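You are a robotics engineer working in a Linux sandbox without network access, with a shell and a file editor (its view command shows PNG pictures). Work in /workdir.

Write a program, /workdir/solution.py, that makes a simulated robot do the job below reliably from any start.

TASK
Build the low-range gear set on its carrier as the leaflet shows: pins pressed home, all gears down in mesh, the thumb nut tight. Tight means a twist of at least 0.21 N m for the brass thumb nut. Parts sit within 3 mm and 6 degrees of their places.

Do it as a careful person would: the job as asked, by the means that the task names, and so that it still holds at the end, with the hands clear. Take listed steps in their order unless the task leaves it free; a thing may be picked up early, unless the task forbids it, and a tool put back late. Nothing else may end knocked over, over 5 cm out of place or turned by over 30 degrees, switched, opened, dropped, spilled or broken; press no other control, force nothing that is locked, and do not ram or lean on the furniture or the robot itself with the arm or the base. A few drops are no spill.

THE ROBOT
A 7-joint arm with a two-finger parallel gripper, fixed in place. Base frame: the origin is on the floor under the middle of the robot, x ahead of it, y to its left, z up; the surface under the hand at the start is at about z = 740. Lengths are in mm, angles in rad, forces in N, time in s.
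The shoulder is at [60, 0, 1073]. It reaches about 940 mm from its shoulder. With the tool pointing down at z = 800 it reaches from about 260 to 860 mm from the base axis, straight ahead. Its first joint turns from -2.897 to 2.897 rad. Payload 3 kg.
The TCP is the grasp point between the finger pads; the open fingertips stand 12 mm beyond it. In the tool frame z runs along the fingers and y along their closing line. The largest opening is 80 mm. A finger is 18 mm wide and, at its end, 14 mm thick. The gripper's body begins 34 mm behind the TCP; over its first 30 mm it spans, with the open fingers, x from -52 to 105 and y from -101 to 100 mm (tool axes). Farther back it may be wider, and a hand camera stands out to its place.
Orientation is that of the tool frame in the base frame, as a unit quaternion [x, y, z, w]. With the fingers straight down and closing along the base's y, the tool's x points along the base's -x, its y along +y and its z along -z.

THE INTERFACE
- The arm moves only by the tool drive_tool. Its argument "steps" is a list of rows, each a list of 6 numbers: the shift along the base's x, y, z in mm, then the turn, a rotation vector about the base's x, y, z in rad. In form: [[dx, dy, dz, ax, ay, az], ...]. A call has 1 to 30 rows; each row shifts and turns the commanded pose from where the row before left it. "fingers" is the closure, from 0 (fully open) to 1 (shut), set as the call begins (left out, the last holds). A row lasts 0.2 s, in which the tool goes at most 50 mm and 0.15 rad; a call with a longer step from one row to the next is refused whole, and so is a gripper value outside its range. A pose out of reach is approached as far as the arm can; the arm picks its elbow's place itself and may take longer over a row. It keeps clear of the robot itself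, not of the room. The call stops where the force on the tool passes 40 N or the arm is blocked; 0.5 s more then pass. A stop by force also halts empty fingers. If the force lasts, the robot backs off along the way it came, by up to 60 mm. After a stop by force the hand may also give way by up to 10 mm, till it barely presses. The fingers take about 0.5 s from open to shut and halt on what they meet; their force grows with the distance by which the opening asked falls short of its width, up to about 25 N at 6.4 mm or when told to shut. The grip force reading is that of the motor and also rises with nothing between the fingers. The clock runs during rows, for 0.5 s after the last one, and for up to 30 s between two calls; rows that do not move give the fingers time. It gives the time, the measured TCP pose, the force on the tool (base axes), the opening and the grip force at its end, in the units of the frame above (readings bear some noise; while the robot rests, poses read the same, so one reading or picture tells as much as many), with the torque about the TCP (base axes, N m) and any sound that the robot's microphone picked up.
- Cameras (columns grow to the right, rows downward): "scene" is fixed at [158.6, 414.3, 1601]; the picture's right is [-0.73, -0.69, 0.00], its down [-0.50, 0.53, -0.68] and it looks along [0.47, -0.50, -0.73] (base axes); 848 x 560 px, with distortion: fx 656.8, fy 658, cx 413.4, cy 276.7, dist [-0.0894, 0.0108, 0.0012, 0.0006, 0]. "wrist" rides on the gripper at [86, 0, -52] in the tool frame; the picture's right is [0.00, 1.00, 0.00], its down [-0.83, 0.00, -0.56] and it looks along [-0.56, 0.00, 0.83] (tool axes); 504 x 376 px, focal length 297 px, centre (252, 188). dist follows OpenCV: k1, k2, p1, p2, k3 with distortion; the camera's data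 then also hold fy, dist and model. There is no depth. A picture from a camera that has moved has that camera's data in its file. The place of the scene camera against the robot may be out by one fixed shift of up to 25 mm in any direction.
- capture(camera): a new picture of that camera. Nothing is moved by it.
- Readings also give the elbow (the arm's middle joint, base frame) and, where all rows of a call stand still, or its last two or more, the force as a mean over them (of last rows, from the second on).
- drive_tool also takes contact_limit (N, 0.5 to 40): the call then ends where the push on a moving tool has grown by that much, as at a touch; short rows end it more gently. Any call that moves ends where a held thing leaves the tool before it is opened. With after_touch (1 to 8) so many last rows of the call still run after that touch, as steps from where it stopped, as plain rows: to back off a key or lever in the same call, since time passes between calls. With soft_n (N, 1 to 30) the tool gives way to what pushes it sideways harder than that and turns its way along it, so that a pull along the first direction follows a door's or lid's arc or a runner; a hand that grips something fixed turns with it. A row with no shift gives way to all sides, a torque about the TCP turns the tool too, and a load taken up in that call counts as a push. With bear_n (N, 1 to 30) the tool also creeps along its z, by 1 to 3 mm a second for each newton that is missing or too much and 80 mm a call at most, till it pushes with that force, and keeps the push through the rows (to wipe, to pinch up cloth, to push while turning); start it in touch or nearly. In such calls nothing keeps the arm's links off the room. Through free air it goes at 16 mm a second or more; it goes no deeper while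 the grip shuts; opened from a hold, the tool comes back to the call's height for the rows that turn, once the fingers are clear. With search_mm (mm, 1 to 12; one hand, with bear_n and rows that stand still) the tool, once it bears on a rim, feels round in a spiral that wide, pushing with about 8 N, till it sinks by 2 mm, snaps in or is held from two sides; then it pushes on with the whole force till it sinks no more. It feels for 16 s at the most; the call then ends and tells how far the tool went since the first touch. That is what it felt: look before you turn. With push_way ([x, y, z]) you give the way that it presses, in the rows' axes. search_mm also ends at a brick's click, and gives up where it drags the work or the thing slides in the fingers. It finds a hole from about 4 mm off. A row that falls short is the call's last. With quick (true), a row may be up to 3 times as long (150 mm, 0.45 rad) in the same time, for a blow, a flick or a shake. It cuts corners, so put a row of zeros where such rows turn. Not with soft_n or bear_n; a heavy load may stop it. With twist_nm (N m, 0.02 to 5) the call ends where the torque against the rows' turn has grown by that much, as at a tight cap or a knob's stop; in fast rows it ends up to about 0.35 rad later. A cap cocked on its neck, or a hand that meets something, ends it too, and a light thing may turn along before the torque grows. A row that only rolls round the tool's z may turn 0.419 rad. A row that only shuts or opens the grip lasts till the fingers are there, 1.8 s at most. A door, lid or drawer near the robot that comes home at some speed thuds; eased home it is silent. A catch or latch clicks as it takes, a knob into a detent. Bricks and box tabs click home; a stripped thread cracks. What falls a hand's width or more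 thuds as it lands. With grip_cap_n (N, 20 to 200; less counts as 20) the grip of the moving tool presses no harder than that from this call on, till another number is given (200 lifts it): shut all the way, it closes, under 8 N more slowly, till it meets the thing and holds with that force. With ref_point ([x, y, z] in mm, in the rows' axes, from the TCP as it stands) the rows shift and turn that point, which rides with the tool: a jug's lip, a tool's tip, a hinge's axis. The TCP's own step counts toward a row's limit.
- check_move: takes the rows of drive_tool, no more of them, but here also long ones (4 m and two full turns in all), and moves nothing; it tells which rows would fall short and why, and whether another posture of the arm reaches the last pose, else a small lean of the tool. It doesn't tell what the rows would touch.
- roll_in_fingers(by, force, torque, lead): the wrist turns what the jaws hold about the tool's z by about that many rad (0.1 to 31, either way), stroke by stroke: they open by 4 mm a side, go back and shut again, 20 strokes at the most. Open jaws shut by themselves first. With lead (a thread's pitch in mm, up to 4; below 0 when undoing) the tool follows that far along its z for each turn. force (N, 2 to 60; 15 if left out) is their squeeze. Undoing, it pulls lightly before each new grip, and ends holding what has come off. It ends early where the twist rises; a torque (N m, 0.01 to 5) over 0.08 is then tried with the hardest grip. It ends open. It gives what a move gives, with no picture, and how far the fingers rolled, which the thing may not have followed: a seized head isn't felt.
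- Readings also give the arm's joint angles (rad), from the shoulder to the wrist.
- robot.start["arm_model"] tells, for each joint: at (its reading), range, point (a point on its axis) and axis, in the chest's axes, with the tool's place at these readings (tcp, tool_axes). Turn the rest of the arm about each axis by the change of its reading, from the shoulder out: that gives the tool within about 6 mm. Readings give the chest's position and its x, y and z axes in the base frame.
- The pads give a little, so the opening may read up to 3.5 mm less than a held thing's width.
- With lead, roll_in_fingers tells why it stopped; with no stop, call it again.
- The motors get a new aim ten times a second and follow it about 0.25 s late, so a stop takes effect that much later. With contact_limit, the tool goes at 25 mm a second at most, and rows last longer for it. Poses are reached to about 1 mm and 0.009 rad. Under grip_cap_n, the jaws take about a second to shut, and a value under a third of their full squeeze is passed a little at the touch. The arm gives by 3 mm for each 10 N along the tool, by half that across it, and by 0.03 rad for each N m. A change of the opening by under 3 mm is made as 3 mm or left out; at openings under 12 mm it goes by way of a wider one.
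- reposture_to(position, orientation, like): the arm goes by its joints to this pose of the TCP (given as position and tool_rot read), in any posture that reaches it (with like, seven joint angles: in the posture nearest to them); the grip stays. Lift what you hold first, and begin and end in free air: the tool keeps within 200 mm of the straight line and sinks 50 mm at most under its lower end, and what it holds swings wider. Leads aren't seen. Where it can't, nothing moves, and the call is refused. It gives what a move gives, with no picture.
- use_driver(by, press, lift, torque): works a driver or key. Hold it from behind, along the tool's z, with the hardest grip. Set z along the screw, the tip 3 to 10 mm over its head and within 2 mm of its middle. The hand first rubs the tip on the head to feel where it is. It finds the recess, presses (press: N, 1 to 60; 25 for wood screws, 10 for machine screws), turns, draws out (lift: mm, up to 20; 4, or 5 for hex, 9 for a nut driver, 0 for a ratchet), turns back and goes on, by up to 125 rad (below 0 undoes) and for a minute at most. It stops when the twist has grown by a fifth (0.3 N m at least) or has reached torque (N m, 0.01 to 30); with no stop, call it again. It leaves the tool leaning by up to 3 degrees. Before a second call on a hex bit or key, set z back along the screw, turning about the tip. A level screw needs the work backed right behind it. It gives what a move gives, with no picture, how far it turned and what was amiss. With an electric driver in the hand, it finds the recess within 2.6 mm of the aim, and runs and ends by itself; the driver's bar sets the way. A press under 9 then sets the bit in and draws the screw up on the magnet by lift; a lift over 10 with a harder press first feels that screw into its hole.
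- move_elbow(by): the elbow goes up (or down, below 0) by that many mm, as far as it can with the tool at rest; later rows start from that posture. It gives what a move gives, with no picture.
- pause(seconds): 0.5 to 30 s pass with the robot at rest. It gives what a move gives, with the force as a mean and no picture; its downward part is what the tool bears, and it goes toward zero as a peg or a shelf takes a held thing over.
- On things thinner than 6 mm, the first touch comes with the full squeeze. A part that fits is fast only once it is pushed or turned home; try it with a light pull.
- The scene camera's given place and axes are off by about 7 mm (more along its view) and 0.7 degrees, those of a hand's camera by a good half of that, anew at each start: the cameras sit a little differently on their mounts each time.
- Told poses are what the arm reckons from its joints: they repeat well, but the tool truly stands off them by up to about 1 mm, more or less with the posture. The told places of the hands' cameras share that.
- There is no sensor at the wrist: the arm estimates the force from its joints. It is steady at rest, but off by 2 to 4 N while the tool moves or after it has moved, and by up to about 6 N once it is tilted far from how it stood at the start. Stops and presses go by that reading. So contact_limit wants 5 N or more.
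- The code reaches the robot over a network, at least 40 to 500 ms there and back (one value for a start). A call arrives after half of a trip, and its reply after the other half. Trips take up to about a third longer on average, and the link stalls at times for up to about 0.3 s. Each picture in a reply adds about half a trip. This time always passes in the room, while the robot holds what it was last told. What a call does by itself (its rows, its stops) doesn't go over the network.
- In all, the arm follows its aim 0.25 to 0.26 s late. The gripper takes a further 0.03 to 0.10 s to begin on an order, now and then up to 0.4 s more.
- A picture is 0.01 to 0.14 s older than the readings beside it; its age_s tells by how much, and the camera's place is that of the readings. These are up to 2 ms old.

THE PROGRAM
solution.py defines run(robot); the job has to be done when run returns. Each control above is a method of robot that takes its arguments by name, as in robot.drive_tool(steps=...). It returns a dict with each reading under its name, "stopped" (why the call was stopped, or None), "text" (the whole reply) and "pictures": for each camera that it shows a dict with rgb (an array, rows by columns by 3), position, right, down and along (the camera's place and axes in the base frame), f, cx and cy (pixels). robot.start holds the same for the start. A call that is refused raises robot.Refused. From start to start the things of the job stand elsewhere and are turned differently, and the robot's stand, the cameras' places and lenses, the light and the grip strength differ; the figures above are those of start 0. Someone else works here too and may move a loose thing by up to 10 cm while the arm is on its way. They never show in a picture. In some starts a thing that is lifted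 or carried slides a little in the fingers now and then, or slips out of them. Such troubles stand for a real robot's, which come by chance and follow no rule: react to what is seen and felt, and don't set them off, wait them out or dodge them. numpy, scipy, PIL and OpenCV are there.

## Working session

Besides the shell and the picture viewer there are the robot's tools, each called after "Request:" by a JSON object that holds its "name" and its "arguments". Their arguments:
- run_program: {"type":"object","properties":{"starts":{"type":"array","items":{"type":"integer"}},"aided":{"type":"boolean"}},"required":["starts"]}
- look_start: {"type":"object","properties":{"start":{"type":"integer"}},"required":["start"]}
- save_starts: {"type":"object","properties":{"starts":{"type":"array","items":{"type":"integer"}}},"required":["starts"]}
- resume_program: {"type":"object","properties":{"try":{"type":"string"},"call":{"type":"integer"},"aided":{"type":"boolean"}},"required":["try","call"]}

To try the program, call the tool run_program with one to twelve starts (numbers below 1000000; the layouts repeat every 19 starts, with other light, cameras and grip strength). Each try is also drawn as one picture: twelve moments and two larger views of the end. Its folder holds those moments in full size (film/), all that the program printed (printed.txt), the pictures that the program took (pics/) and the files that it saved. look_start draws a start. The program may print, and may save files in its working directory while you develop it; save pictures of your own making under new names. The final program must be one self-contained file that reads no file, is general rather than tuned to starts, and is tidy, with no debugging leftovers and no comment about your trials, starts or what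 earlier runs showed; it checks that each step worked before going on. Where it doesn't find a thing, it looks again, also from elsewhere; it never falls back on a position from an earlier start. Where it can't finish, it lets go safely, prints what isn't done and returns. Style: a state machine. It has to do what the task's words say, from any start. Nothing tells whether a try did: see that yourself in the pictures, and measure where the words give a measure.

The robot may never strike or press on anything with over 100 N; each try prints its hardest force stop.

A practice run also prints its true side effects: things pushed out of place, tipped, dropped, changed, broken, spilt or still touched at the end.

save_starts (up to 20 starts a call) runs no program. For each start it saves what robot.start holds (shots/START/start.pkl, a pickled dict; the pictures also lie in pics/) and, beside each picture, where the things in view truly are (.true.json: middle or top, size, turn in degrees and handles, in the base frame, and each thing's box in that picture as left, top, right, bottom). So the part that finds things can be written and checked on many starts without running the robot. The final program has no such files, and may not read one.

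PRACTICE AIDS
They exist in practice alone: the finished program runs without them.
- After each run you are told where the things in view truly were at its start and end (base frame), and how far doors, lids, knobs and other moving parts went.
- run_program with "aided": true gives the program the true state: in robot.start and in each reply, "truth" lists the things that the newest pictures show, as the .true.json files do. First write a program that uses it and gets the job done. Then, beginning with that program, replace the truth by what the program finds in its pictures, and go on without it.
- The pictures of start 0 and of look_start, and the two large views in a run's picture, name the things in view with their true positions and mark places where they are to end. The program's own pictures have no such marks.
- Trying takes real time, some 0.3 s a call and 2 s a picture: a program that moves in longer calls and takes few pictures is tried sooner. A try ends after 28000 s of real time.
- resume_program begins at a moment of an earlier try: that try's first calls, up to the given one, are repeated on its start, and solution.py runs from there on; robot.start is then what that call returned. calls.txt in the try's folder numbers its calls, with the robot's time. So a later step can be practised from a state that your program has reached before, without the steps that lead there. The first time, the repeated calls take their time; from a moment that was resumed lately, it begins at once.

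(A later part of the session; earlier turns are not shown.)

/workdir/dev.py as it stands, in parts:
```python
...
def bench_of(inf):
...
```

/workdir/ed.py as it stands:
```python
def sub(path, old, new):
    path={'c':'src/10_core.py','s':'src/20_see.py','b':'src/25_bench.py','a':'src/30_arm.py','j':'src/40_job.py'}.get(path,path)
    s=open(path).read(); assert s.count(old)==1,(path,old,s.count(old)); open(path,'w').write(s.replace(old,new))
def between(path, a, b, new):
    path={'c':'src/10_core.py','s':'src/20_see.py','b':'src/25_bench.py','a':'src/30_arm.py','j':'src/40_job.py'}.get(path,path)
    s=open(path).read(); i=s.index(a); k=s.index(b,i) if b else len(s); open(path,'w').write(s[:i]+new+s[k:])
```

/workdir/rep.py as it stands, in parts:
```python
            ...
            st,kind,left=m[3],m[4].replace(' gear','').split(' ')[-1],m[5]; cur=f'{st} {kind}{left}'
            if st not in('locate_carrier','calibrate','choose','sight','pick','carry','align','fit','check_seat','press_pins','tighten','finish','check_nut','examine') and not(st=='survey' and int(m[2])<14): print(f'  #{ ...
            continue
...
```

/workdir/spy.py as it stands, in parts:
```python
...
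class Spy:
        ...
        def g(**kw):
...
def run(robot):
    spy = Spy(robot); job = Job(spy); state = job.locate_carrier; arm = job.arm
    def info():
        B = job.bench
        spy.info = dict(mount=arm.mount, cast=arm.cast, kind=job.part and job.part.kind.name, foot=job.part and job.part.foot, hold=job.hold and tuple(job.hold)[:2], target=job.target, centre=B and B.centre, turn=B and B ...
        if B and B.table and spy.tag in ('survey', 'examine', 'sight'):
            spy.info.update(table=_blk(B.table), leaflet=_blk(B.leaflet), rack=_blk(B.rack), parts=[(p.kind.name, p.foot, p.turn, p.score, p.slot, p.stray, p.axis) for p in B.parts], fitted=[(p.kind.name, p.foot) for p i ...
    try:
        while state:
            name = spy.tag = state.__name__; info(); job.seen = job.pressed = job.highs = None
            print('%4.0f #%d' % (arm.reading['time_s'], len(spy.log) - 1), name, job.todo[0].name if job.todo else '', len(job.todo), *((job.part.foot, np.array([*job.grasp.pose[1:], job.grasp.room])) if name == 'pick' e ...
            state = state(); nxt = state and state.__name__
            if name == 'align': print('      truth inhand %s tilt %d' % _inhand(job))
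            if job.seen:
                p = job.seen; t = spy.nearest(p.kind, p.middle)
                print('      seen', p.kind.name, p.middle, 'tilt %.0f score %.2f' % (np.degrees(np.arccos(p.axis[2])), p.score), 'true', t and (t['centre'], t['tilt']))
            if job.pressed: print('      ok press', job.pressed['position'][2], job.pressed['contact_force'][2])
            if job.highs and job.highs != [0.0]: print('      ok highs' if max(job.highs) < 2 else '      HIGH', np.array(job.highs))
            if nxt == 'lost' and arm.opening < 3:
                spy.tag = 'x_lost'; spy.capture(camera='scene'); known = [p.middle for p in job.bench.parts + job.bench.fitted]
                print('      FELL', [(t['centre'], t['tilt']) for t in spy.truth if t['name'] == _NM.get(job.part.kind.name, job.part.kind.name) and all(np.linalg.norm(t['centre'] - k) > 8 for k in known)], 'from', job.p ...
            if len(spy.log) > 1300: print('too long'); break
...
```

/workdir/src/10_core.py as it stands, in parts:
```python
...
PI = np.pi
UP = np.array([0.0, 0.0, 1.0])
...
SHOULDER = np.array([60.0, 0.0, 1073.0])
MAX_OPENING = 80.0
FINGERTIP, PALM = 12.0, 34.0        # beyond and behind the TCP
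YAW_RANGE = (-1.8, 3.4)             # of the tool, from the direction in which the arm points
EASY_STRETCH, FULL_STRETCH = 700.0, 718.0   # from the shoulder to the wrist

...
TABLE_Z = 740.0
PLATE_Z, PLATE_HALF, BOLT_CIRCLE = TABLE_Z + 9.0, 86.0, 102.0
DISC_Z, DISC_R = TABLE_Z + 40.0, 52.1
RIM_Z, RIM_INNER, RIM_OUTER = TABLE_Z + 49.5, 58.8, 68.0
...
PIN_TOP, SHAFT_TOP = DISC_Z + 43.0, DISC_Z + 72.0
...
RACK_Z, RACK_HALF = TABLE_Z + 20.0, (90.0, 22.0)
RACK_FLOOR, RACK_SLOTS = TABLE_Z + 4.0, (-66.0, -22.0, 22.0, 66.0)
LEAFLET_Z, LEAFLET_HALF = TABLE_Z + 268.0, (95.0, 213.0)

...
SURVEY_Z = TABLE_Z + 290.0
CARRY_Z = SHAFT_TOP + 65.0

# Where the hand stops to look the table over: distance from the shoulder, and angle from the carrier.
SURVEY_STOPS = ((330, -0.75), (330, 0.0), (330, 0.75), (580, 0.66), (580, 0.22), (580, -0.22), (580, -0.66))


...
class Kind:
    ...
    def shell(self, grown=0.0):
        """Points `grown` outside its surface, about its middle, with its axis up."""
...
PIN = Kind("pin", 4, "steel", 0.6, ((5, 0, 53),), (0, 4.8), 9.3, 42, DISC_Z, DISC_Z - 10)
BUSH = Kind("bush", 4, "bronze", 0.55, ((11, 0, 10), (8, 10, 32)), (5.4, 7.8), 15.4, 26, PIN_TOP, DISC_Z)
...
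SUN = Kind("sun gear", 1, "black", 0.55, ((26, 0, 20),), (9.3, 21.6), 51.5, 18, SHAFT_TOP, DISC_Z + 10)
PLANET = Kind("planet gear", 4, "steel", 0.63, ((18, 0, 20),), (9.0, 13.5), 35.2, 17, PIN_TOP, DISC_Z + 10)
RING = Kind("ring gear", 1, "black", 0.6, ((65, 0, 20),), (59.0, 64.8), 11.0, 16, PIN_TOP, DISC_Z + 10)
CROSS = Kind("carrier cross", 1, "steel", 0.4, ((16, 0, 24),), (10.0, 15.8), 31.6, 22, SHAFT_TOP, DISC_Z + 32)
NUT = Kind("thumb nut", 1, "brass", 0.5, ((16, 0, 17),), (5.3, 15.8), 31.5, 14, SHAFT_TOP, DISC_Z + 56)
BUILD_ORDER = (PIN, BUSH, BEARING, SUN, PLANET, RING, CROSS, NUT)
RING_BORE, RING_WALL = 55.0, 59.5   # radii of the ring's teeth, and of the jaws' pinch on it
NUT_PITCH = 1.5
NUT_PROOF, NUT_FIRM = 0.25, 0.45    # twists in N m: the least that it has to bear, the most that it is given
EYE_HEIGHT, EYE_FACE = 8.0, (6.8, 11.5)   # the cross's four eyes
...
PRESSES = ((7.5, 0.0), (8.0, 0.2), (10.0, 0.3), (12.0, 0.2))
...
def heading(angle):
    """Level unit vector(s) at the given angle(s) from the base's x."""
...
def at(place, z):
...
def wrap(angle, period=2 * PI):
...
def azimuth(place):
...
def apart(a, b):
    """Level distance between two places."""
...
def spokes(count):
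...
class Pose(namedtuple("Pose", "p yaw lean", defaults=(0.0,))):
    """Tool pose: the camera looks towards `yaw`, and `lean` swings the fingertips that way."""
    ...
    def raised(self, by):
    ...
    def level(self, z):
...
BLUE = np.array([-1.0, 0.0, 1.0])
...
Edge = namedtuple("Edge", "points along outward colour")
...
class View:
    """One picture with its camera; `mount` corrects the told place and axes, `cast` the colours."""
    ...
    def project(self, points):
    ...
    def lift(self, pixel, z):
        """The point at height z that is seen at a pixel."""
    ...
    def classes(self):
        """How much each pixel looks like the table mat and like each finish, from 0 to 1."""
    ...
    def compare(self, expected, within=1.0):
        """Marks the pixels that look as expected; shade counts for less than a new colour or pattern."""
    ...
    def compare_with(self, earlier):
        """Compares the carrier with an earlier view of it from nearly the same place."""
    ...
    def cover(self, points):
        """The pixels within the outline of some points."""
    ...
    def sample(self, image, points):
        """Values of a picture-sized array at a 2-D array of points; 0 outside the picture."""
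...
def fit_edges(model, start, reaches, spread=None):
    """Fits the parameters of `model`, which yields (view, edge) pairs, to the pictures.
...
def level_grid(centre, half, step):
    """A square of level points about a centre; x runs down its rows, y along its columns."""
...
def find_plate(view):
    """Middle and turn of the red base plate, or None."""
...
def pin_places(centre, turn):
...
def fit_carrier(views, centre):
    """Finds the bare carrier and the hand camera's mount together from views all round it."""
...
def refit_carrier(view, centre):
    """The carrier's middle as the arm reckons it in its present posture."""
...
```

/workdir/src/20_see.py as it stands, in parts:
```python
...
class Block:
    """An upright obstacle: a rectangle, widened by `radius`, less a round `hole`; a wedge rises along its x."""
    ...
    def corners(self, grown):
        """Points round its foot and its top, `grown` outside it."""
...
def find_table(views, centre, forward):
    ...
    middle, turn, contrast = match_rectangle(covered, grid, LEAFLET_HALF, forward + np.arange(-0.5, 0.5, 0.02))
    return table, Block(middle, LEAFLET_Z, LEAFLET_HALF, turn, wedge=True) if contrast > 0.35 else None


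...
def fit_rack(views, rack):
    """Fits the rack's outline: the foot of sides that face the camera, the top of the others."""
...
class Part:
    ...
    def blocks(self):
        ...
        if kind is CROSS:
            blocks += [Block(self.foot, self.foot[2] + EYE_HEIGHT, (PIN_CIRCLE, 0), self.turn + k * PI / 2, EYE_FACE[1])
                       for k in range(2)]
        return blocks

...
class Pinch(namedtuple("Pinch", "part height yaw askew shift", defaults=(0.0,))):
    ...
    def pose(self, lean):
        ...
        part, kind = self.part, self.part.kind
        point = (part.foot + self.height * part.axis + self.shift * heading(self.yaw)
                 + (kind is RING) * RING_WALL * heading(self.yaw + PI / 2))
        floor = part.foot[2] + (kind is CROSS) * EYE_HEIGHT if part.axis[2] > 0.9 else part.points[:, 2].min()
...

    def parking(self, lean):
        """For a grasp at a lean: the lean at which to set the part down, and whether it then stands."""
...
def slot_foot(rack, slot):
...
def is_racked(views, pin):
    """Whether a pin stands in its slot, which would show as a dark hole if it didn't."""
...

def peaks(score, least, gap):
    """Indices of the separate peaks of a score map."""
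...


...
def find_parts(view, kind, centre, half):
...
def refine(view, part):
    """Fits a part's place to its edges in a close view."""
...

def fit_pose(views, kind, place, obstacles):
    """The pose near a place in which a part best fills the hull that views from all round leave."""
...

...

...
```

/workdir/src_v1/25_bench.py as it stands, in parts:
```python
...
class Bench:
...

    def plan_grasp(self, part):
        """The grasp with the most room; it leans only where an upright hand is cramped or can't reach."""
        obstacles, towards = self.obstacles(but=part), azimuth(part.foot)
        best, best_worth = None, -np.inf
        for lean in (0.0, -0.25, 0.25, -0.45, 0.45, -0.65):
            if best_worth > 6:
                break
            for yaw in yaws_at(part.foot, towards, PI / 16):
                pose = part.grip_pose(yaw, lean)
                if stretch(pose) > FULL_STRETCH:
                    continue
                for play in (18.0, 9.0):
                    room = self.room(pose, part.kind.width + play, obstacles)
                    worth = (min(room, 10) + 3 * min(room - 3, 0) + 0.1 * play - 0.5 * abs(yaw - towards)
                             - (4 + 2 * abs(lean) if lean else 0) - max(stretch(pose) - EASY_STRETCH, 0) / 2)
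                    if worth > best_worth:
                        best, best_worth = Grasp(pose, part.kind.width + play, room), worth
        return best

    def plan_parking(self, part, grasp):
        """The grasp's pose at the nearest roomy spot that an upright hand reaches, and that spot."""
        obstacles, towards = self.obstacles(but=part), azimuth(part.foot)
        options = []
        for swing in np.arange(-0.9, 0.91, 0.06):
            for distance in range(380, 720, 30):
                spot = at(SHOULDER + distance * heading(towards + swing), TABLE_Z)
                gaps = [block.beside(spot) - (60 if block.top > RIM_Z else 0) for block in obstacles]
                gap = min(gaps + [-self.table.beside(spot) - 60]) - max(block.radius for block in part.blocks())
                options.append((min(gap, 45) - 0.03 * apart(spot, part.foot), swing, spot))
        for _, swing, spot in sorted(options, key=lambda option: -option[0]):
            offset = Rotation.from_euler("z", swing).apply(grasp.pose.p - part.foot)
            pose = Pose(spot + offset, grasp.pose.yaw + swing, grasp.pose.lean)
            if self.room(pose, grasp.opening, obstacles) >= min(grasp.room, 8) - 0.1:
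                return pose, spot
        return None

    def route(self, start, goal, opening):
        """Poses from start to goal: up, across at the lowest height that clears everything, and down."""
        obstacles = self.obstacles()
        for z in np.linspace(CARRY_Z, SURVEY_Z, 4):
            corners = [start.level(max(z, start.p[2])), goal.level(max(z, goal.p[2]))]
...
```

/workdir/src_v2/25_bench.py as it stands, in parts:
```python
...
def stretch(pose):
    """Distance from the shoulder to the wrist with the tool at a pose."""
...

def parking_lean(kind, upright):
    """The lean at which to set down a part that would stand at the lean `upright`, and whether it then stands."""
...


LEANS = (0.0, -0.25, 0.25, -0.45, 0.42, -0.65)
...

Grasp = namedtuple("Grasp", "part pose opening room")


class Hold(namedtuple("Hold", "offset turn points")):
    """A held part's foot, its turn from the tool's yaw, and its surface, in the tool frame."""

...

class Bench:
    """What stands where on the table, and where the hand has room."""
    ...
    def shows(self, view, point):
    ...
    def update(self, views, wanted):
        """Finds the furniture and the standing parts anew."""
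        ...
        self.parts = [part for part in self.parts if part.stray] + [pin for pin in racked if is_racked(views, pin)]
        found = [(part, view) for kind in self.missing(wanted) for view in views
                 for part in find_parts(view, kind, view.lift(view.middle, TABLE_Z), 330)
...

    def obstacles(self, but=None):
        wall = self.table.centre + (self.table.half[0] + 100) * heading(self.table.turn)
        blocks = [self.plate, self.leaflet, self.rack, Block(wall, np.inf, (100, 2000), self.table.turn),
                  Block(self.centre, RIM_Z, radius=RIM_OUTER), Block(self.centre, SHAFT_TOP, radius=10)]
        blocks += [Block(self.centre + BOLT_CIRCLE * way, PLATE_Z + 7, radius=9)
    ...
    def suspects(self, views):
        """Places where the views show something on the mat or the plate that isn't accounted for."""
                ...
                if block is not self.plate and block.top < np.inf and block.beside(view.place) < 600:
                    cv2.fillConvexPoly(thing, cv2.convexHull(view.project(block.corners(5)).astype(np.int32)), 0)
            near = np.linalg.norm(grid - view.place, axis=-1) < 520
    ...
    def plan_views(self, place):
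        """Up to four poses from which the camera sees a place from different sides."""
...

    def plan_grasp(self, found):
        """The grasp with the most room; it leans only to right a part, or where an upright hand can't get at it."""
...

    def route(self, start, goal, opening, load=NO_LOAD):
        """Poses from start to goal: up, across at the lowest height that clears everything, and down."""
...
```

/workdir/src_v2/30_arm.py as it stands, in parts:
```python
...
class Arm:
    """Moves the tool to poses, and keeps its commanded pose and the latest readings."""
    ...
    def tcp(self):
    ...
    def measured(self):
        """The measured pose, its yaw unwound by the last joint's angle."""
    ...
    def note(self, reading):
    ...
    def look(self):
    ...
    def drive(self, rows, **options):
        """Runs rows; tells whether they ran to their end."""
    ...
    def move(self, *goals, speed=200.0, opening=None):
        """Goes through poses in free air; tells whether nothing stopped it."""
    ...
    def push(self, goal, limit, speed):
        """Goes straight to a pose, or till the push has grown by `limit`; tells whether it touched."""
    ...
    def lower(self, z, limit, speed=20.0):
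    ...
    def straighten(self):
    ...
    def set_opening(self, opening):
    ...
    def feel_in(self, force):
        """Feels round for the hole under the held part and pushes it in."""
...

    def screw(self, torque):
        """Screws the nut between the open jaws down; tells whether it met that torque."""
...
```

```bash
cd /workdir && python3 - <<'EOF'
from ed import *
sub('c','LEAFLET_Z, LEAFLET_HALF = TABLE_Z + 268.0, (95.0, 213.0)','LEAFLET_Z, LEAFLET_HALF = TABLE_Z + 265.0, (96.0, 210.0)')
sub('s','''    return table, Block(middle, LEAFLET_Z, LEAFLET_HALF, turn, wedge=True) if contrast > 0.35 else None
''','''    return table, fit_leaflet(views, middle, turn) if contrast > 0.35 else None


def fit_leaflet(views, middle, turn):
    """Fits the leaflet's stand to the lower edge and the two sides of its sloping face."""
    def model(values):
        back, left = heading(values[2] + np.array([0, PI / 2]))
        front, across = at(values, TABLE_Z) - LEAFLET_HALF[0] * back, LEAFLET_HALF[1] * left
        slope = 2 * LEAFLET_HALF[0] * back + (LEAFLET_Z - TABLE_Z) * UP
        edges = [Edge(np.linspace(front - across, front + across, 80), left, -back, BLUE)]
        edges += [Edge(front + side * across + np.linspace(0, 0.3, 30)[:, None] * slope, slope / 300, side * left, BLUE)
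                  for side in (-1, 1)]
        return list(product(views, edges))

    values, _ = fit_edges(model, np.r_[middle[:2], turn], (12, 6, 3, 2), spread=[8, 8, 0.05])
    return Block(at(values, TABLE_Z), LEAFLET_Z, LEAFLET_HALF, values[2], wedge=True)
''')
between('s','def fit_pose(','','''def fit_pose(views, kind, place, reach, obstacles):
    """The pose near a place in which a part, resting on something, best fills the hull that the views leave."""
    grounds = [cv2.GaussianBlur(np.maximum(view.classes["ground"], view.unchanged), (0, 0), 1) for view in views]
    finishes = [view.classes[kind.finish] * view.free * (1 - ground) for view, ground in zip(views, grounds)]
    grid = level_grid(at(place, 0), reach + 110, 1.0)
    floor = np.max([np.where(block.beside(grid) < 0, min(block.top, SURVEY_Z), TABLE_Z) for block in obstacles], 0)
    inset = 2.5 if kind in (SUN, PLANET) else 1.5
    inner, outer = kind.shell(-inset), kind.shell(3.0)
    solid = np.vstack([inner] + [inner * [share, share, 1] for share in (0.7, 0.85) if kind.radius * share > kind.bore + 3
                                 and kind not in (RING, CROSS)])

    def hull(points):
        return 1 - np.max([view.sample(ground, points) for view, ground in zip(views, grounds)], 0)

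    def rest(middles, axes):
        points = solid @ axes
        cells = np.clip(points[..., :2] + middles[:, None, :2] - grid[0, 0, :2] + 0.5, 0, len(grid) - 1).astype(int)
        return (floor[cells[..., 0], cells[..., 1]] + inset - points[..., 2]).max(1)

    random, count = np.random.default_rng(0), 8000
    middles = at(place, 0) + random.uniform(-reach, reach, (count, 3))
    turns = Rotation.from_euler("zyz", random.uniform(-PI, PI, (count, 3)) * [1, 0, 1]
                                + np.outer(random.choice(TILTS, count), [0, 1, 0]))
    for spread in np.geomspace(6, 0.2, 30):
        axes = turns.as_matrix().transpose(0, 2, 1)
        lowest = rest(middles, axes)
        middles[:, 2] = np.clip(middles[:, 2], lowest, lowest + 6)
        points, around = inner @ axes + middles[:, None], outer @ axes + middles[:, None]
        finish = np.mean([view.sample(image, points) for view, image in zip(views, finishes)], (0, 2))
        scores = 0.75 * hull(points).mean(1) + 0.25 * finish - 0.6 * hull(around).mean(1) - 0.01 * (middles[:, 2] - lowest)
        order = np.argsort(-scores)
        middle, (ahead, _, axis), score = middles[order[0]], axes[order[0]], scores[order[0]]
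        best = np.repeat(order[:70], 10)
        steps = random.normal(size=(2, len(best), 3)) * spread * (np.arange(len(best)) % 10 / 9)[:, None]
        middles, turns = middles[best] + steps[0], Rotation.from_rotvec(steps[1] / np.abs(inner).max()) * turns[best]
    axis = axis if axis[2] > 0 or kind in (BUSH, CROSS) else -axis
    axis = UP if np.linalg.norm(axis - UP) * np.abs(inner).max() < 3.5 else axis
    part = Part(kind, middle - kind.height / 2 * axis, np.arctan2(ahead[1], ahead[0]), score, None, True, axis)
    gap = min(part.points[:, 2].min() - np.array([TABLE_Z, PLATE_Z, RACK_Z, DISC_Z]), key=abs)
    part.foot[2] -= gap if abs(gap) < 3.5 else 0.0
    return part
''')
sub('s','def fit_pose(','''TILTS = np.r_[np.linspace(0, PI, 24), [0] * 6, [PI / 2] * 8]     # from which the search for a fallen part starts


def fit_pose(''')
sub('s','self.turn + k * PI / 2, EYE_FACE[1])\n                       for k in range(2)]','self.turn + k * PI / 4, EYE_FACE[1])\n                       for k in (-1, 1)]')
sub('s','def peaks(score','''def discount_rack(view, rack):
    """Marks the bare wood of the rack's top as holding nothing."""
    top = view.cover(rack.corners(-1)[16:]) * view.free
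    if top.sum() > 500:
        view.compare(np.ones_like(view.rgb) * np.median(view.rgb[top > 0], 0), top)


def peaks(score''')
sub('s','''        point = (part.foot + self.height * part.axis + self.shift * heading(self.yaw)
''','''        overhang = max(-FINGERTIP * np.sin(lean) - 9 * np.cos(lean), 0)
        point = (part.foot + self.height * part.axis + (self.shift + 1.5 * overhang) * heading(self.yaw)
''')
# ---- bench
between('b','def parking_lean','NO_LOAD','')
sub('c','EASY_STRETCH, FULL','LEANS = (0.0, -0.25, 0.25, -0.45, 0.42, -0.55, -0.65, -0.75, -0.85)   # of the tool in a grasp, best first\nEASY_STRETCH, FULL')
sub('b','namedtuple("Grasp", "part pose opening room")','namedtuple("Grasp", "pinch pose opening room")')
sub('b','"offset turn points")):\n    """A held part\'s foot, its turn from the tool\'s yaw, and its surface, in the tool frame."""','"offset turn points width")):\n    """A held part\'s foot, turn and surface in the tool frame, and the jaws\' opening on it."""')
s=open('src/25_bench.py').read().replace('103','101'); open('src/25_bench.py','w').write(s)
between('b','        found = [(part, view)','    def obstacles','''        found = [(part, view) for kind in self.missing(wanted) if kind is not PIN for view in views
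                 for part in find_parts(view, kind, view.lift(view.middle, TABLE_Z), 330)
                 if part.score > kind.likeness and self.shows(view, part.foot)]
        found.sort(key=lambda f: (f[0].kind is not CROSS, apart(f[0].foot, f[1].place) / 1500 - f[0].score))
        for part, _ in found:
            if all(apart(part.foot, other.middle) > 16 + 10 * other.stray for other in self.parts):
                self.parts.append(part)

    def free_seats(self, kind):
        places = pin_places(self.centre, self.turn)[::-1] if kind.count > 1 else [self.centre]
        return [at(place, kind.seat) for place in places
                if not any(part.kind is kind and apart(part.foot, place) < 1 for part in self.fitted)]

''')
sub('b','Block(self.centre, RIM_Z, radius=RIM_OUTER), Block(self.centre, SHAFT_TOP, radius=10)]','Block(self.centre, RIM_Z, radius=RIM_OUTER, hole=RIM_INNER),\n                  Block(self.centre, DISC_Z, radius=RIM_OUTER), Block(self.centre, SHAFT_TOP, radius=8)]')
sub('b','cv2.fillConvexPoly(thing, cv2.convexHull(view.project(block.corners(5)).astype(np.int32)), 0)','thing *= 1 - view.cover(block.corners(5))')
between('b','    def plan_grasp','    def route','''    def plan_grasp(self, part):
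        """The grasp with the most room, or None; it leans only to right a part or to get at it."""
        obstacles, pinches = self.obstacles(but=part), list(part.pinches())
        best, best_worth = None, -np.inf
        for lean in LEANS:
            if best_worth > 6:
                break
            for pinch in pinches:
                pose = pinch.pose(lean)
                drawbacks = (0.5 * abs(pinch.yaw - azimuth(part.foot)) + 20 * pinch.askew * (not pinch.endwise)
                             + 0.2 * abs(pinch.shift) + (pinch.height != part.kind.grip) + 3 * pinch.endwise
                             + 12 * (not pinch.parking(lean)[1]) + (4 + 2 * abs(lean) if lean else 0)
                             + max(stretch(pose) - EASY_STRETCH, 0) / 3)
                if stretch(pose) > FULL_STRETCH or 11.8 - drawbacks <= best_worth:
                    continue
                for play in (18.0, 9.0):
                    room = self.room(pose, pinch.width + play, obstacles)
                    worth = min(room, 10) + 4 * min(room - 3, 0) + 0.1 * play - drawbacks
                    if worth > best_worth and room > -2:
                        best, best_worth = Grasp(pinch, pose, pinch.width + play, room), worth
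        return best

    def plan_parking(self, grasp, hold):
        """The pose that sets a held part down, upright if it can, at the nearest roomy spot, and that spot."""
        obstacles, part = self.obstacles(), grasp.pinch.part
        lean, _ = grasp.pinch.parking(grasp.pose.lean)
        spots = at(SHOULDER, TABLE_Z) + np.vstack([distance * heading(azimuth(part.foot) + np.arange(-1.5, 1.5, 0.05))
                                                   for distance in range(510 if lean < -0.7 else 420, 640, 30)])
        gaps = np.min([block.beside(spots) - (60 if block.top > RIM_Z else 0) for block in obstacles]
                      + [-self.table.beside(spots) - 60], 0) - np.abs(part.kind.shell()).max()
        plans = []
        for spot in spots[np.argsort(0.03 * np.linalg.norm(spots - part.foot, axis=1) - np.minimum(gaps, 45))][:120]:
            for yaw in sorted(azimuth(spot) + np.array([-PI, PI]) / 2, key=lambda yaw: abs(yaw - grasp.pose.yaw)):
                load = hold.points @ Pose(spot, yaw, lean).axes.T
                pose = Pose(spot - at(load.mean(0), load[:, 2].min()), yaw, lean)
                plans.append((self.room(pose, grasp.opening, obstacles, hold.points), pose, spot))
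                if plans[-1][0] > 6:
                    return pose, spot
        return max(plans, key=lambda plan: plan[0])[1:]

''')
# ---- arm
between('a','    def screw(self','','''    def screw(self):
        """Runs the nut between the open jaws down its thread; tells whether it began to bind."""
        self.note(self.robot.roll_in_fingers(by=20, lead=NUT_PITCH, torque=0.3))
        self.aim = self.measured()
        return bool(self.reading["stopped"])

    def twist(self, pose, opening, torque):
        """Grips at a pose and turns clockwise; tells whether it met that torque."""
        self.move(pose)
        self.set_opening(0)
        met = not self.drive([[0, 0, 0, 0, 0, -0.05]] * 24, twist_nm=torque)
        self.aim = self.measured()
        self.set_opening(opening)
        return met
''')
EOF
cat > src/40_job.py <<'EOF'


# ---------------------------------------------------------------- the job

class Stuck(Exception):
    """The job can't go on."""


class Job:
    """The state machine: each state is a method that returns the next one."""

    def __init__(self, robot):
        self.robot = robot
        self.arm = Arm(robot)
        self.todo = [kind for kind in BUILD_ORDER for _ in range(kind.count)]
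        self.tries = Counter()
        self.bench = None
        self.carrier_views = []     # the carrier from all round, as last built up
        self.suspects = []          # places where a missing part may be
        self.loose = []             # places of the pins to be pressed
        self.part = self.grasp = self.hold = None
        self.target = self.place = None     # the part's seat, and where the arm reckons it from above
        self.upset = False          # whether the part may have shifted in the jaws

    def run(self):
        state = self.locate_carrier
        try:
            while state:
                state = state()
        except (Stuck, self.robot.Refused) as why:
            self.give_up(why)

    # ------------------------------------------------------------ steps that the states share

    def count_try(self, what, most):
        """Counts the tries at something for the part in turn, and gives up after the most."""
        key = (what, len(self.todo))
        self.tries[key] += 1
        if self.tries[key] > most:
            raise Stuck(f"too many tries to {what}")
        return self.tries[key]

    def tidy_posture(self):
        arm, bench = self.arm, self.bench
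        high = arm.aim.level(max(arm.aim.p[2], CARRY_Z + 20))
        if arm.crooked and bench.room(high.raised(-50), arm.opening, bench.obstacles()) > 10 and arm.move(high):
            arm.straighten()

    def travel(self, goal, opening):
        """Takes the empty hand to a pose; tells whether it got there."""
        up, over, goal = self.bench.route(self.arm.aim, goal, opening)
        if not self.arm.move(up, speed=120):
            return False
        self.tidy_posture()
        return self.arm.move(over, goal, opening=opening)

    def convey(self, goal):
        """Takes the held part to a pose; tells whether both got there."""
        path = self.bench.route(self.arm.aim, goal, self.arm.opening, self.hold.points)
        return self.arm.move(*path, speed=100) and self.holding()

    def holding(self):
        return self.hold is not None and abs(self.arm.opening - self.hold.width) < 3

    def look_round(self, centre):
        """Views of the carrier from four sides."""
        arm, views = self.arm, {}
        yaws = azimuth(centre) + np.array([-1.5, 0.0, 1.5, 3.0])
        for yaw in yaws if arm.aim.yaw < yaws.mean() else yaws[::-1]:
            arm.move(Pose(at(centre, ROUND_Z), yaw), opening=MAX_OPENING)
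            views[yaw] = arm.look()
        return [views[yaw] for yaw in yaws]

    def yaw_over(self, place):
        """The yaw over a pin's place that keeps the shaft on the camera's side of the hand."""
        middle = azimuth(place) + np.mean(YAW_RANGE)
        outward = np.arctan2(*(place - self.bench.centre)[1::-1])
        return middle + np.clip(wrap(outward - middle), *(YAW_RANGE - np.mean(YAW_RANGE)))

    def over_seat(self):
        """The pose that holds the part high over its seat, turned as it has to go on."""
        kind, yaw = self.part.kind, azimuth(self.target) + np.mean(YAW_RANGE)
        if kind.count > 1:
            yaw = self.yaw_over(self.target)
        elif kind is not NUT:
            yaw += wrap(self.bench.turn - (self.hold.turn if kind is CROSS else 0) - yaw, PI / 2)
        return self.hold.pose(at(self.target, SHAFT_TOP + 20 + 0.3 * kind.radius), yaw)

    def feel_top(self, pose, opening):
        """Touches the part in its seat from above; tells how much too high it lies."""
        arm, kind = self.arm, self.part.kind
        touch = kind.seat + kind.height + FINGERTIP
        arm.move(arm.aim.level(pose.p[2]), speed=100)
        arm.move(pose, opening=opening)
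        arm.lower(touch - 2, 8, 12)
        return arm.tcp[2] - touch

    # ------------------------------------------------------------ states: finding things

    def locate_carrier(self):
        """Finds the base plate, from the scene camera or else from the hand, and measures the carrier."""
        arm, tries = self.arm, self.count_try("find the carrier", 8)
        if tries == 1:
            plate = find_plate(View(self.robot.start["pictures"]["scene"]))
        else:
            towards = (-1) ** tries * ((tries - 1) // 2) * 0.7
            arm.move(arm.aim.level(SURVEY_Z), Pose(at(SHOULDER + 450 * heading(towards), SURVEY_Z), towards))
            plate = find_plate(arm.look())
        if plate:
            towards = azimuth(plate[0])
            arm.move(Pose(at(plate[0] - 100 * heading(towards), SURVEY_Z), towards))
            overview = arm.look()
            plate = find_plate(overview)
        if not plate:
            return self.locate_carrier
        views = self.look_round(plate[0])
        centre, turn, mount, share = fit_carrier([overview] + views, plate[0])
        self.share = share
        if share < 0.35:
            return self.locate_carrier
        grey = np.median([view.sample(view.rgb, (centre + 25 * spokes(60))[None]) for view in views], (0, 1, 2))
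        arm.mount, arm.cast = mount, grey / grey.mean()
        self.bench = Bench(centre, turn)
        self.carrier_views = self.look_round(centre)
        return self.survey

    def survey(self):
        """Looks the table over for the loose parts, from other places each time."""
        arm, bench = self.arm, self.bench
        shift = self.count_try("find the parts", 10) % 3 - 1
        last, views = arm.tcp, []
        arm.move(arm.aim.level(SURVEY_Z))
        for distance, swing in SURVEY_STOPS:
            towards = azimuth(bench.centre) + swing + 0.15 * shift
            arm.move(Pose(at(SHOULDER + (distance + 25 * abs(shift)) * heading(towards), SURVEY_Z), towards),
                     opening=MAX_OPENING)
            views.append(arm.look())
            if arm.crooked:
                arm.straighten()
        bench.update(views, self.todo)
        self.suspects = [place for places in (bench.suspects(views), bench.hiding_places())
                         for place in sorted(places, key=lambda place: apart(place, last))]
        return self.examine

    def examine(self):
        """Seeks the parts that aren't standing anywhere, by close looks at where they may be."""
        arm, bench = self.arm, self.bench
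        missing = bench.missing(self.todo)
        if not (missing and self.suspects):
            return self.choose
        place, reach, views = self.suspects.pop(0), 50, []
        if apart(place, bench.centre) > RIM_OUTER:
            views = [arm.look() for pose in bench.plan_views(place) if self.travel(pose, MAX_OPENING)]
            for view in views if bench.rack else ():
                discount_rack(view, bench.rack)
        elif self.travel(Pose(at(bench.centre, CARRY_Z), azimuth(bench.centre)), MAX_OPENING):
            place, reach, views = bench.centre, 75, self.look_round(bench.centre)
            for view, earlier in zip(views, self.carrier_views):
                view.compare_with(earlier)
        fits = [fit_pose(views, kind, place, reach, bench.obstacles()) for kind in missing if views]
        part = max(fits, key=lambda fit: fit.score, default=None)
        self.seen = part
        if part is None or part.score < 0.42:
            return self.examine
        for seat in bench.free_seats(part.kind) if part.kind is self.todo[0] and part.axis[2] > 0.98 else ():
            if apart(part.foot, seat) < 3.5 and part.foot[2] < seat[2] + 14:
                self.part, self.target, self.place = part, seat, seat
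                return self.adopt
        bench.parts.append(part)
        return self.examine

    def doubt(self):
        """The part isn't as it seemed: has its place examined."""
        self.bench.parts.remove(self.part)
        self.suspects = [at(self.part.middle, TABLE_Z + 10)]
        return self.examine

    def choose(self):
        """Chooses the next part in the leaflet's order: a fallen one first, then the easiest."""
        if not self.todo:
            return self.finish
        plans = [(part, self.bench.plan_grasp(part)) for part in self.bench.parts if part.kind is self.todo[0]]
        plans = [(part, grasp) for part, grasp in plans if grasp]
        if not plans:
            self.bench.parts = [part for part in self.bench.parts if part.kind is not self.todo[0]]
            return self.survey
        self.part, self.grasp = max(plans, key=lambda plan: 40 * (plan[0].stray or plan[0] is self.part)
                                    + min(plan[1].room, 10) - 20 * abs(plan[1].pose.lean))
        return self.sight

    def sight(self):
        """Goes over the part and measures its place afresh."""
        self.count_try("get hold of the part", 20)
        arm, bench, part, kind = self.arm, self.bench, self.part, self.part.kind
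        if not self.travel(self.grasp.pose.raised(95 if kind is RING else 50), self.grasp.opening):
            return self.survey
        if part.stray:
            return self.pick
        view = arm.look()
        if part.slot is not None:
            rack, share = fit_rack([view], bench.rack)
            part.foot = slot_foot(rack, part.slot)
            if share < 0.3 or not is_racked([view], part):
                return self.survey
        else:
            seen = [p for p in find_parts(view, kind, part.foot, 20)
                    if p.score > kind.likeness and apart(p.foot, part.foot) < 12]
            if not seen:
                return self.doubt
            part.foot, part.turn = seen[0].foot, seen[0].turn
            refine(view, part)
        self.grasp = self.grasp._replace(pose=self.grasp.pinch.pose(self.grasp.pose.lean))
        return self.pick

    # ------------------------------------------------------------ states: handling a part

    def pick(self):
        """Grips the part and lifts it; one that doesn't then hang upright is first set down again."""
        arm, (pinch, pose, opening, _) = self.arm, self.grasp
        part = pinch.part
        arm.move(pose.raised(30), speed=120)
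        if arm.lower(pose.p[2], 8) and arm.tcp[2] > pose.p[2] + 3:
            return self.doubt
        arm.set_opening(0)
        if not -3 - 2 * part.stray < arm.opening - pinch.width < 3 + 5 * part.stray:
            arm.set_opening(opening)
            return self.doubt
        offset = (part.foot - arm.tcp) @ arm.axes
        offset[1] = -RING_WALL if part.kind is RING else 0.0
        self.hold = Hold(offset, part.turn - arm.measured().yaw, (part.points - arm.tcp) @ arm.axes, arm.opening)
        self.upset = part.stray and part.foot[2] > TABLE_Z and part.axis[2] == 1
        self.bench.parts.remove(self.part)
        if not (arm.move(pose.raised(25), speed=60) and self.holding()):
            return self.recover
        return self.park if pose.lean or part.axis[2] < 1 or self.upset else self.carry

    def park(self):
        """Sets the held part down on the open table, to take it anew."""
        arm, kind = self.arm, self.part.kind
        pose, spot = self.bench.plan_parking(self.grasp, self.hold)
        if pose.lean < -0.7:
            if not self.convey(Pose(at(pose.p, SHAFT_TOP), pose.yaw)):
                return self.recover
            self.tidy_posture()
        if not self.convey(pose.raised(22)):
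            return self.recover
        arm.lower(pose.p[2] - 1, 6, 10)
        arm.set_opening(self.grasp.opening)
        self.part, self.hold = Part(kind, spot, self.hold.turn + pose.yaw), None
        self.bench.parts.append(self.part)
        stands = self.grasp.pinch.parking(self.grasp.pose.lean)[1]
        return self.choose if stands and not (self.upset and kind in (PIN, BUSH)) else self.doubt

    def recover(self):
        """The part has slipped or met something: parks it or, if it is gone, seeks it."""
        self.count_try("carry the part", 10)
        self.upset = True
        if self.holding():
            return self.park
        self.arm.set_opening(self.grasp.opening)
        self.hold = None
        return self.survey

    def carry(self):
        """Carries the part low over the table, and rises only beside the carrier."""
        bench, kind = self.bench, self.part.kind
        self.target = bench.free_seats(kind)[0]
        over = self.over_seat()
        share = min((PLATE_HALF + 50 + kind.radius) / max(apart(self.part.foot, bench.centre), 1), 1)
        beside = self.hold.pose(at(bench.centre + share * (self.part.foot - bench.centre), TABLE_Z), over.yaw)
        low = bench.route(self.arm.aim, beside, self.arm.opening, self.hold.points)[1]
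        return self.align if self.convey(low) and self.convey(over) else self.recover

    def align(self):
        """Measures the carrier from where the hand is, and brings the part just over its seat."""
        arm, bench, kind = self.arm, self.bench, self.part.kind
        self.place = self.target + refit_carrier(arm.look(), bench.centre) - bench.centre
        near = self.hold.pose(at(self.place, kind.entry + 20), arm.aim.yaw)
        return self.fit if arm.move(near, speed=100) and self.holding() else self.recover

    def fit(self):
        """Lowers the held part as far as the hand can go, feeling for the hole or the mesh on the way."""
        arm, kind = self.arm, self.part.kind
        grip, yaw = self.hold.offset[2], arm.aim.yaw
        lowest = kind.seat + grip - 1.5
        enough = kind.seat + grip + min(11, 0.55 * (kind.entry - kind.seat))
        if kind.count == 1 and lowest < OVER_SHAFT_Z:
            lowest, enough = OVER_SHAFT_Z, OVER_SHAFT_Z + 1.5
        if kind is NUT:
            enough = SHAFT_TOP + grip - 3
        for twist in (0, 1, -1, 0.5, -0.5) if kind in (PLANET, RING) else (0, 0):
            if twist:
                arm.move(arm.aim.level(max(arm.tcp[2] + 3, PIN_TOP - 6 + grip)), speed=40)
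                arm.move(self.hold.pose(self.place, yaw + 2.1 * twist / kind.radius).level(arm.aim.p[2]))
            arm.lower(lowest, 10, 12)
            if arm.tcp[2] > kind.entry + grip + 6:
                break
            if arm.tcp[2] > enough and kind is not RING and self.holding():
                arm.feel_in(10)
            if not self.holding():
                break
            if arm.tcp[2] < enough:
                arm.set_opening(kind.width + 9)
                return self.tighten if kind is NUT else self.check_seat
        return self.recover

    def adopt(self):
        """A part has fallen onto its own seat: goes over it as if it had just been put there."""
        kind = self.part.kind
        self.hold = Hold(np.array([0, -RING_WALL * (kind is RING), kind.grip]), 0.0, kind.shell(), kind.width)
        return self.check_seat if self.travel(self.over_seat(), kind.width + 9) else self.survey

    def check_seat(self):
        """Feels whether the part lies in its seat, and takes hold of it again if it doesn't."""
        arm, bench, kind = self.arm, self.bench, self.part.kind
        held, highs = arm.aim, [0.0]
        if kind is RING:
            across = Pose(2 * self.place - held.p, held.yaw)
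            highs = [self.feel_top(pose.level(CLEAR_Z), 0) for pose in (across, held)]
        elif kind in (SUN, PLANET, CROSS, NUT):
            highs = [self.feel_top(held.raised(20), 21)]
        self.highs = highs
        arm.move(arm.aim.level(CLEAR_Z), speed=100)
        if max(highs) > 2:
            self.count_try("seat the part", 5)
            arm.set_opening(kind.width + 9)
            if kind is NUT:
                return self.tighten
            arm.lower(max(kind.seat + highs[-1] + self.hold.offset[2], OVER_SHAFT_Z * (kind.count == 1)), 8)
            arm.set_opening(0)
            arm.move(arm.aim.level(max(arm.tcp[2], PIN_TOP - 6 + kind.grip)), speed=30)
            return self.fit
        bench.fitted.append(Part(kind, self.target, bench.turn))
        self.todo.pop(0)
        self.hold = None
        if kind is PIN or "pop" in arm.heard or not self.todo:
            self.loose = [self.target] if kind in (PIN, BUSH) else list(pin_places(bench.centre, bench.turn))
        return self.press_pins

    def press_pins(self):
        """Presses new pins, and those that may have popped loose, home with the shut fingers."""
        arm = self.arm
        arm.heard.clear()
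        if not self.loose:
            return self.record
        place = self.loose[-1]
        depth, slant = PRESSES[(self.count_try(f"press pin {len(self.loose)} home", 30) - 1) % len(PRESSES)]
        top = Pose(at(place, PIN_TOP + FINGERTIP), self.yaw_over(place))
        over, under = (top._replace(p=top.p + by * (UP + slant * heading(azimuth(place)))) for by in (5, -depth))
        arm.move(over.level(CLEAR_Z), opening=0)
        arm.move(over, speed=60)
        arm.push(under, 36, 8)
        home = arm.tcp[2] < top.p[2] + 1.5 or "snap" in arm.heard
        arm.move(over.level(CLEAR_Z), speed=100)
        if home and "pop" not in arm.heard:
            self.loose.pop()
        return self.press_pins

    def record(self):
        """Notes how the carrier looks now, so that a part that falls into it can be told from the rest."""
        if self.todo:
            self.carrier_views = self.look_round(self.bench.centre)
        return self.choose

    def tighten(self):
        """Runs the nut down, pulls it firm with the hardest grip, and tries whether it bears the twist."""
        arm, tries = self.arm, self.count_try("tighten the nut", 8)
        grip = Pose(at(self.place, NUT.seat + NUT.grip + 0.5), azimuth(self.place) + np.mean(YAW_RANGE))
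        arm.move(grip.raised(9 if tries == 1 else 6))
        if not arm.screw() and tries < 3:
            return self.tighten
        met = [arm.twist(grip, NUT.width + 9, torque) for torque in (NUT_FIRM, NUT_FIRM, NUT_PROOF, NUT_PROOF)]
        return self.check_seat if all(met[2:]) else self.tighten

    # ------------------------------------------------------------ ends

    def finish(self):
        self.arm.move(self.arm.aim.level(SURVEY_Z))
        print("The gear set is built.")

    def give_up(self, why):
        """Puts down what the hand holds, moves clear and tells what is left."""
        with suppress(self.robot.Refused):
            if self.holding():
                self.park()
            self.arm.set_opening(min(self.arm.opening + 9, MAX_OPENING))
            self.arm.move(self.arm.aim.level(SURVEY_Z))
        left = [f"{count} x {kind.name} to fit" for kind, count in Counter(self.todo).items()]
        print(f"Stopped: {why}. Not done:", ", ".join(left + ["pins to press home"] * bool(self.loose)))


def run(robot):
    Job(robot).run()
EOF
python3 - <<'EOF'
from ed import *
sub('c','CARRY_Z = SHAFT_TOP + 65.0\n','CARRY_Z = SHAFT_TOP + 65.0\nROUND_Z = SHAFT_TOP + 45.0               # to look at the carrier from all round\nCLEAR_Z = SHAFT_TOP + 25.0               # with the fingertips over the shaft\nOVER_SHAFT_Z = SHAFT_TOP - PALM + 1.5    # with the palm just over the shaft\n')
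s=open('spy.py').read()
s=s.replace("nxt == 'lost'","nxt == 'recover'").replace("if job.pressed:","if name == 'locate_carrier': print('      ok share', job.share)\n            if job.pressed:")
s=s.replace("if B and B.table and spy.tag in ('survey', 'examine', 'sight'):","if B and B.table and spy.tag in ('survey', 'examine', 'sight', 'pick'):").replace("> 1300","> 2600")
open('spy.py','w').write(s)
s=open('rep.py').read().replace("'check_nut',","'record',"); open('rep.py','w').write(s)
EOF
cat > t22.py <<'EOF'
from dev import *
for d in sorted(glob.glob('runs/025_*')):
    V=load(d); v=[v for v in V if v.tag=='sight'][0]; B=Bench(v.info['centre'],v.info['turn']); B0=bench_of(v.info)
    t0=time.time(); B.update([v for v in V if v.tag=='survey'][:7],[k for k in BUILD_ORDER for _ in range(k.count)]); t1=time.time()
    t=[t for u in V for t in (u.truth or []) if 'leaflet' in t['name']]
    G=[(p.kind.name,B.plan_grasp(p)) for p in B.parts]
    print(d[9:],len(B.parts),B.leaflet.centre[:2],'%.3f'%B.leaflet.turn,t and (t[0]['centre'][:2],t[0]['yaw']),'%.1f %.1f s'%(t1-t0,time.time()-t1),[(n,g and np.array([g.pose.yaw,g.pose.lean,g.room,stretch(g.pose)]).round(2).tolist()) for n,g in G if not g or g.room<5 or g.pose.lean<-.5])
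EOF
python3 t22.py
```

```text
start10 17 [712.94 659.18] 0.776 [] 5.4 3.3 s [('carrier cross', [4.12, -0.75, 20.48, 700.12])]
start12 17 [920.09 124.92] 0.003 ([919.0, 120.0], -90.0) 5.4 5.0 s []
start13 17 [540.85 821.02] 0.779 [] 5.0 6.1 s []
start15 17 [919.03  25.13] 0.012 ([921.0, 22.0], -89.0) 5.5 2.6 s []
start16 17 [902.6  104.43] 0.001 [] 5.5 3.0 s []
start17 17 [921.76  20.1 ] 0.022 [] 5.5 3.7 s []
start18 17 [871.09  73.09] 0.005 ([869.0, 70.0], -90.0) 5.7 3.7 s []
start3 17 [924.06  21.26] 0.023 [] 5.8 3.3 s [('planet gear', [0.0, 0.0, 4.75, 643.28]), ('thrust bearing', [2.85, -0.85, 2.77, 715.46])]
start5 17 [613.86 732.62] 0.769 [] 5.2 3.5 s [('planet gear', [4.03, -0.75, 3.95, 692.12]), ('planet gear', [3.53, -0.55, 6.86, 705.41])]
start7 17 [913.98   0.73] -0.039 [] 5.5 4.0 s []
```

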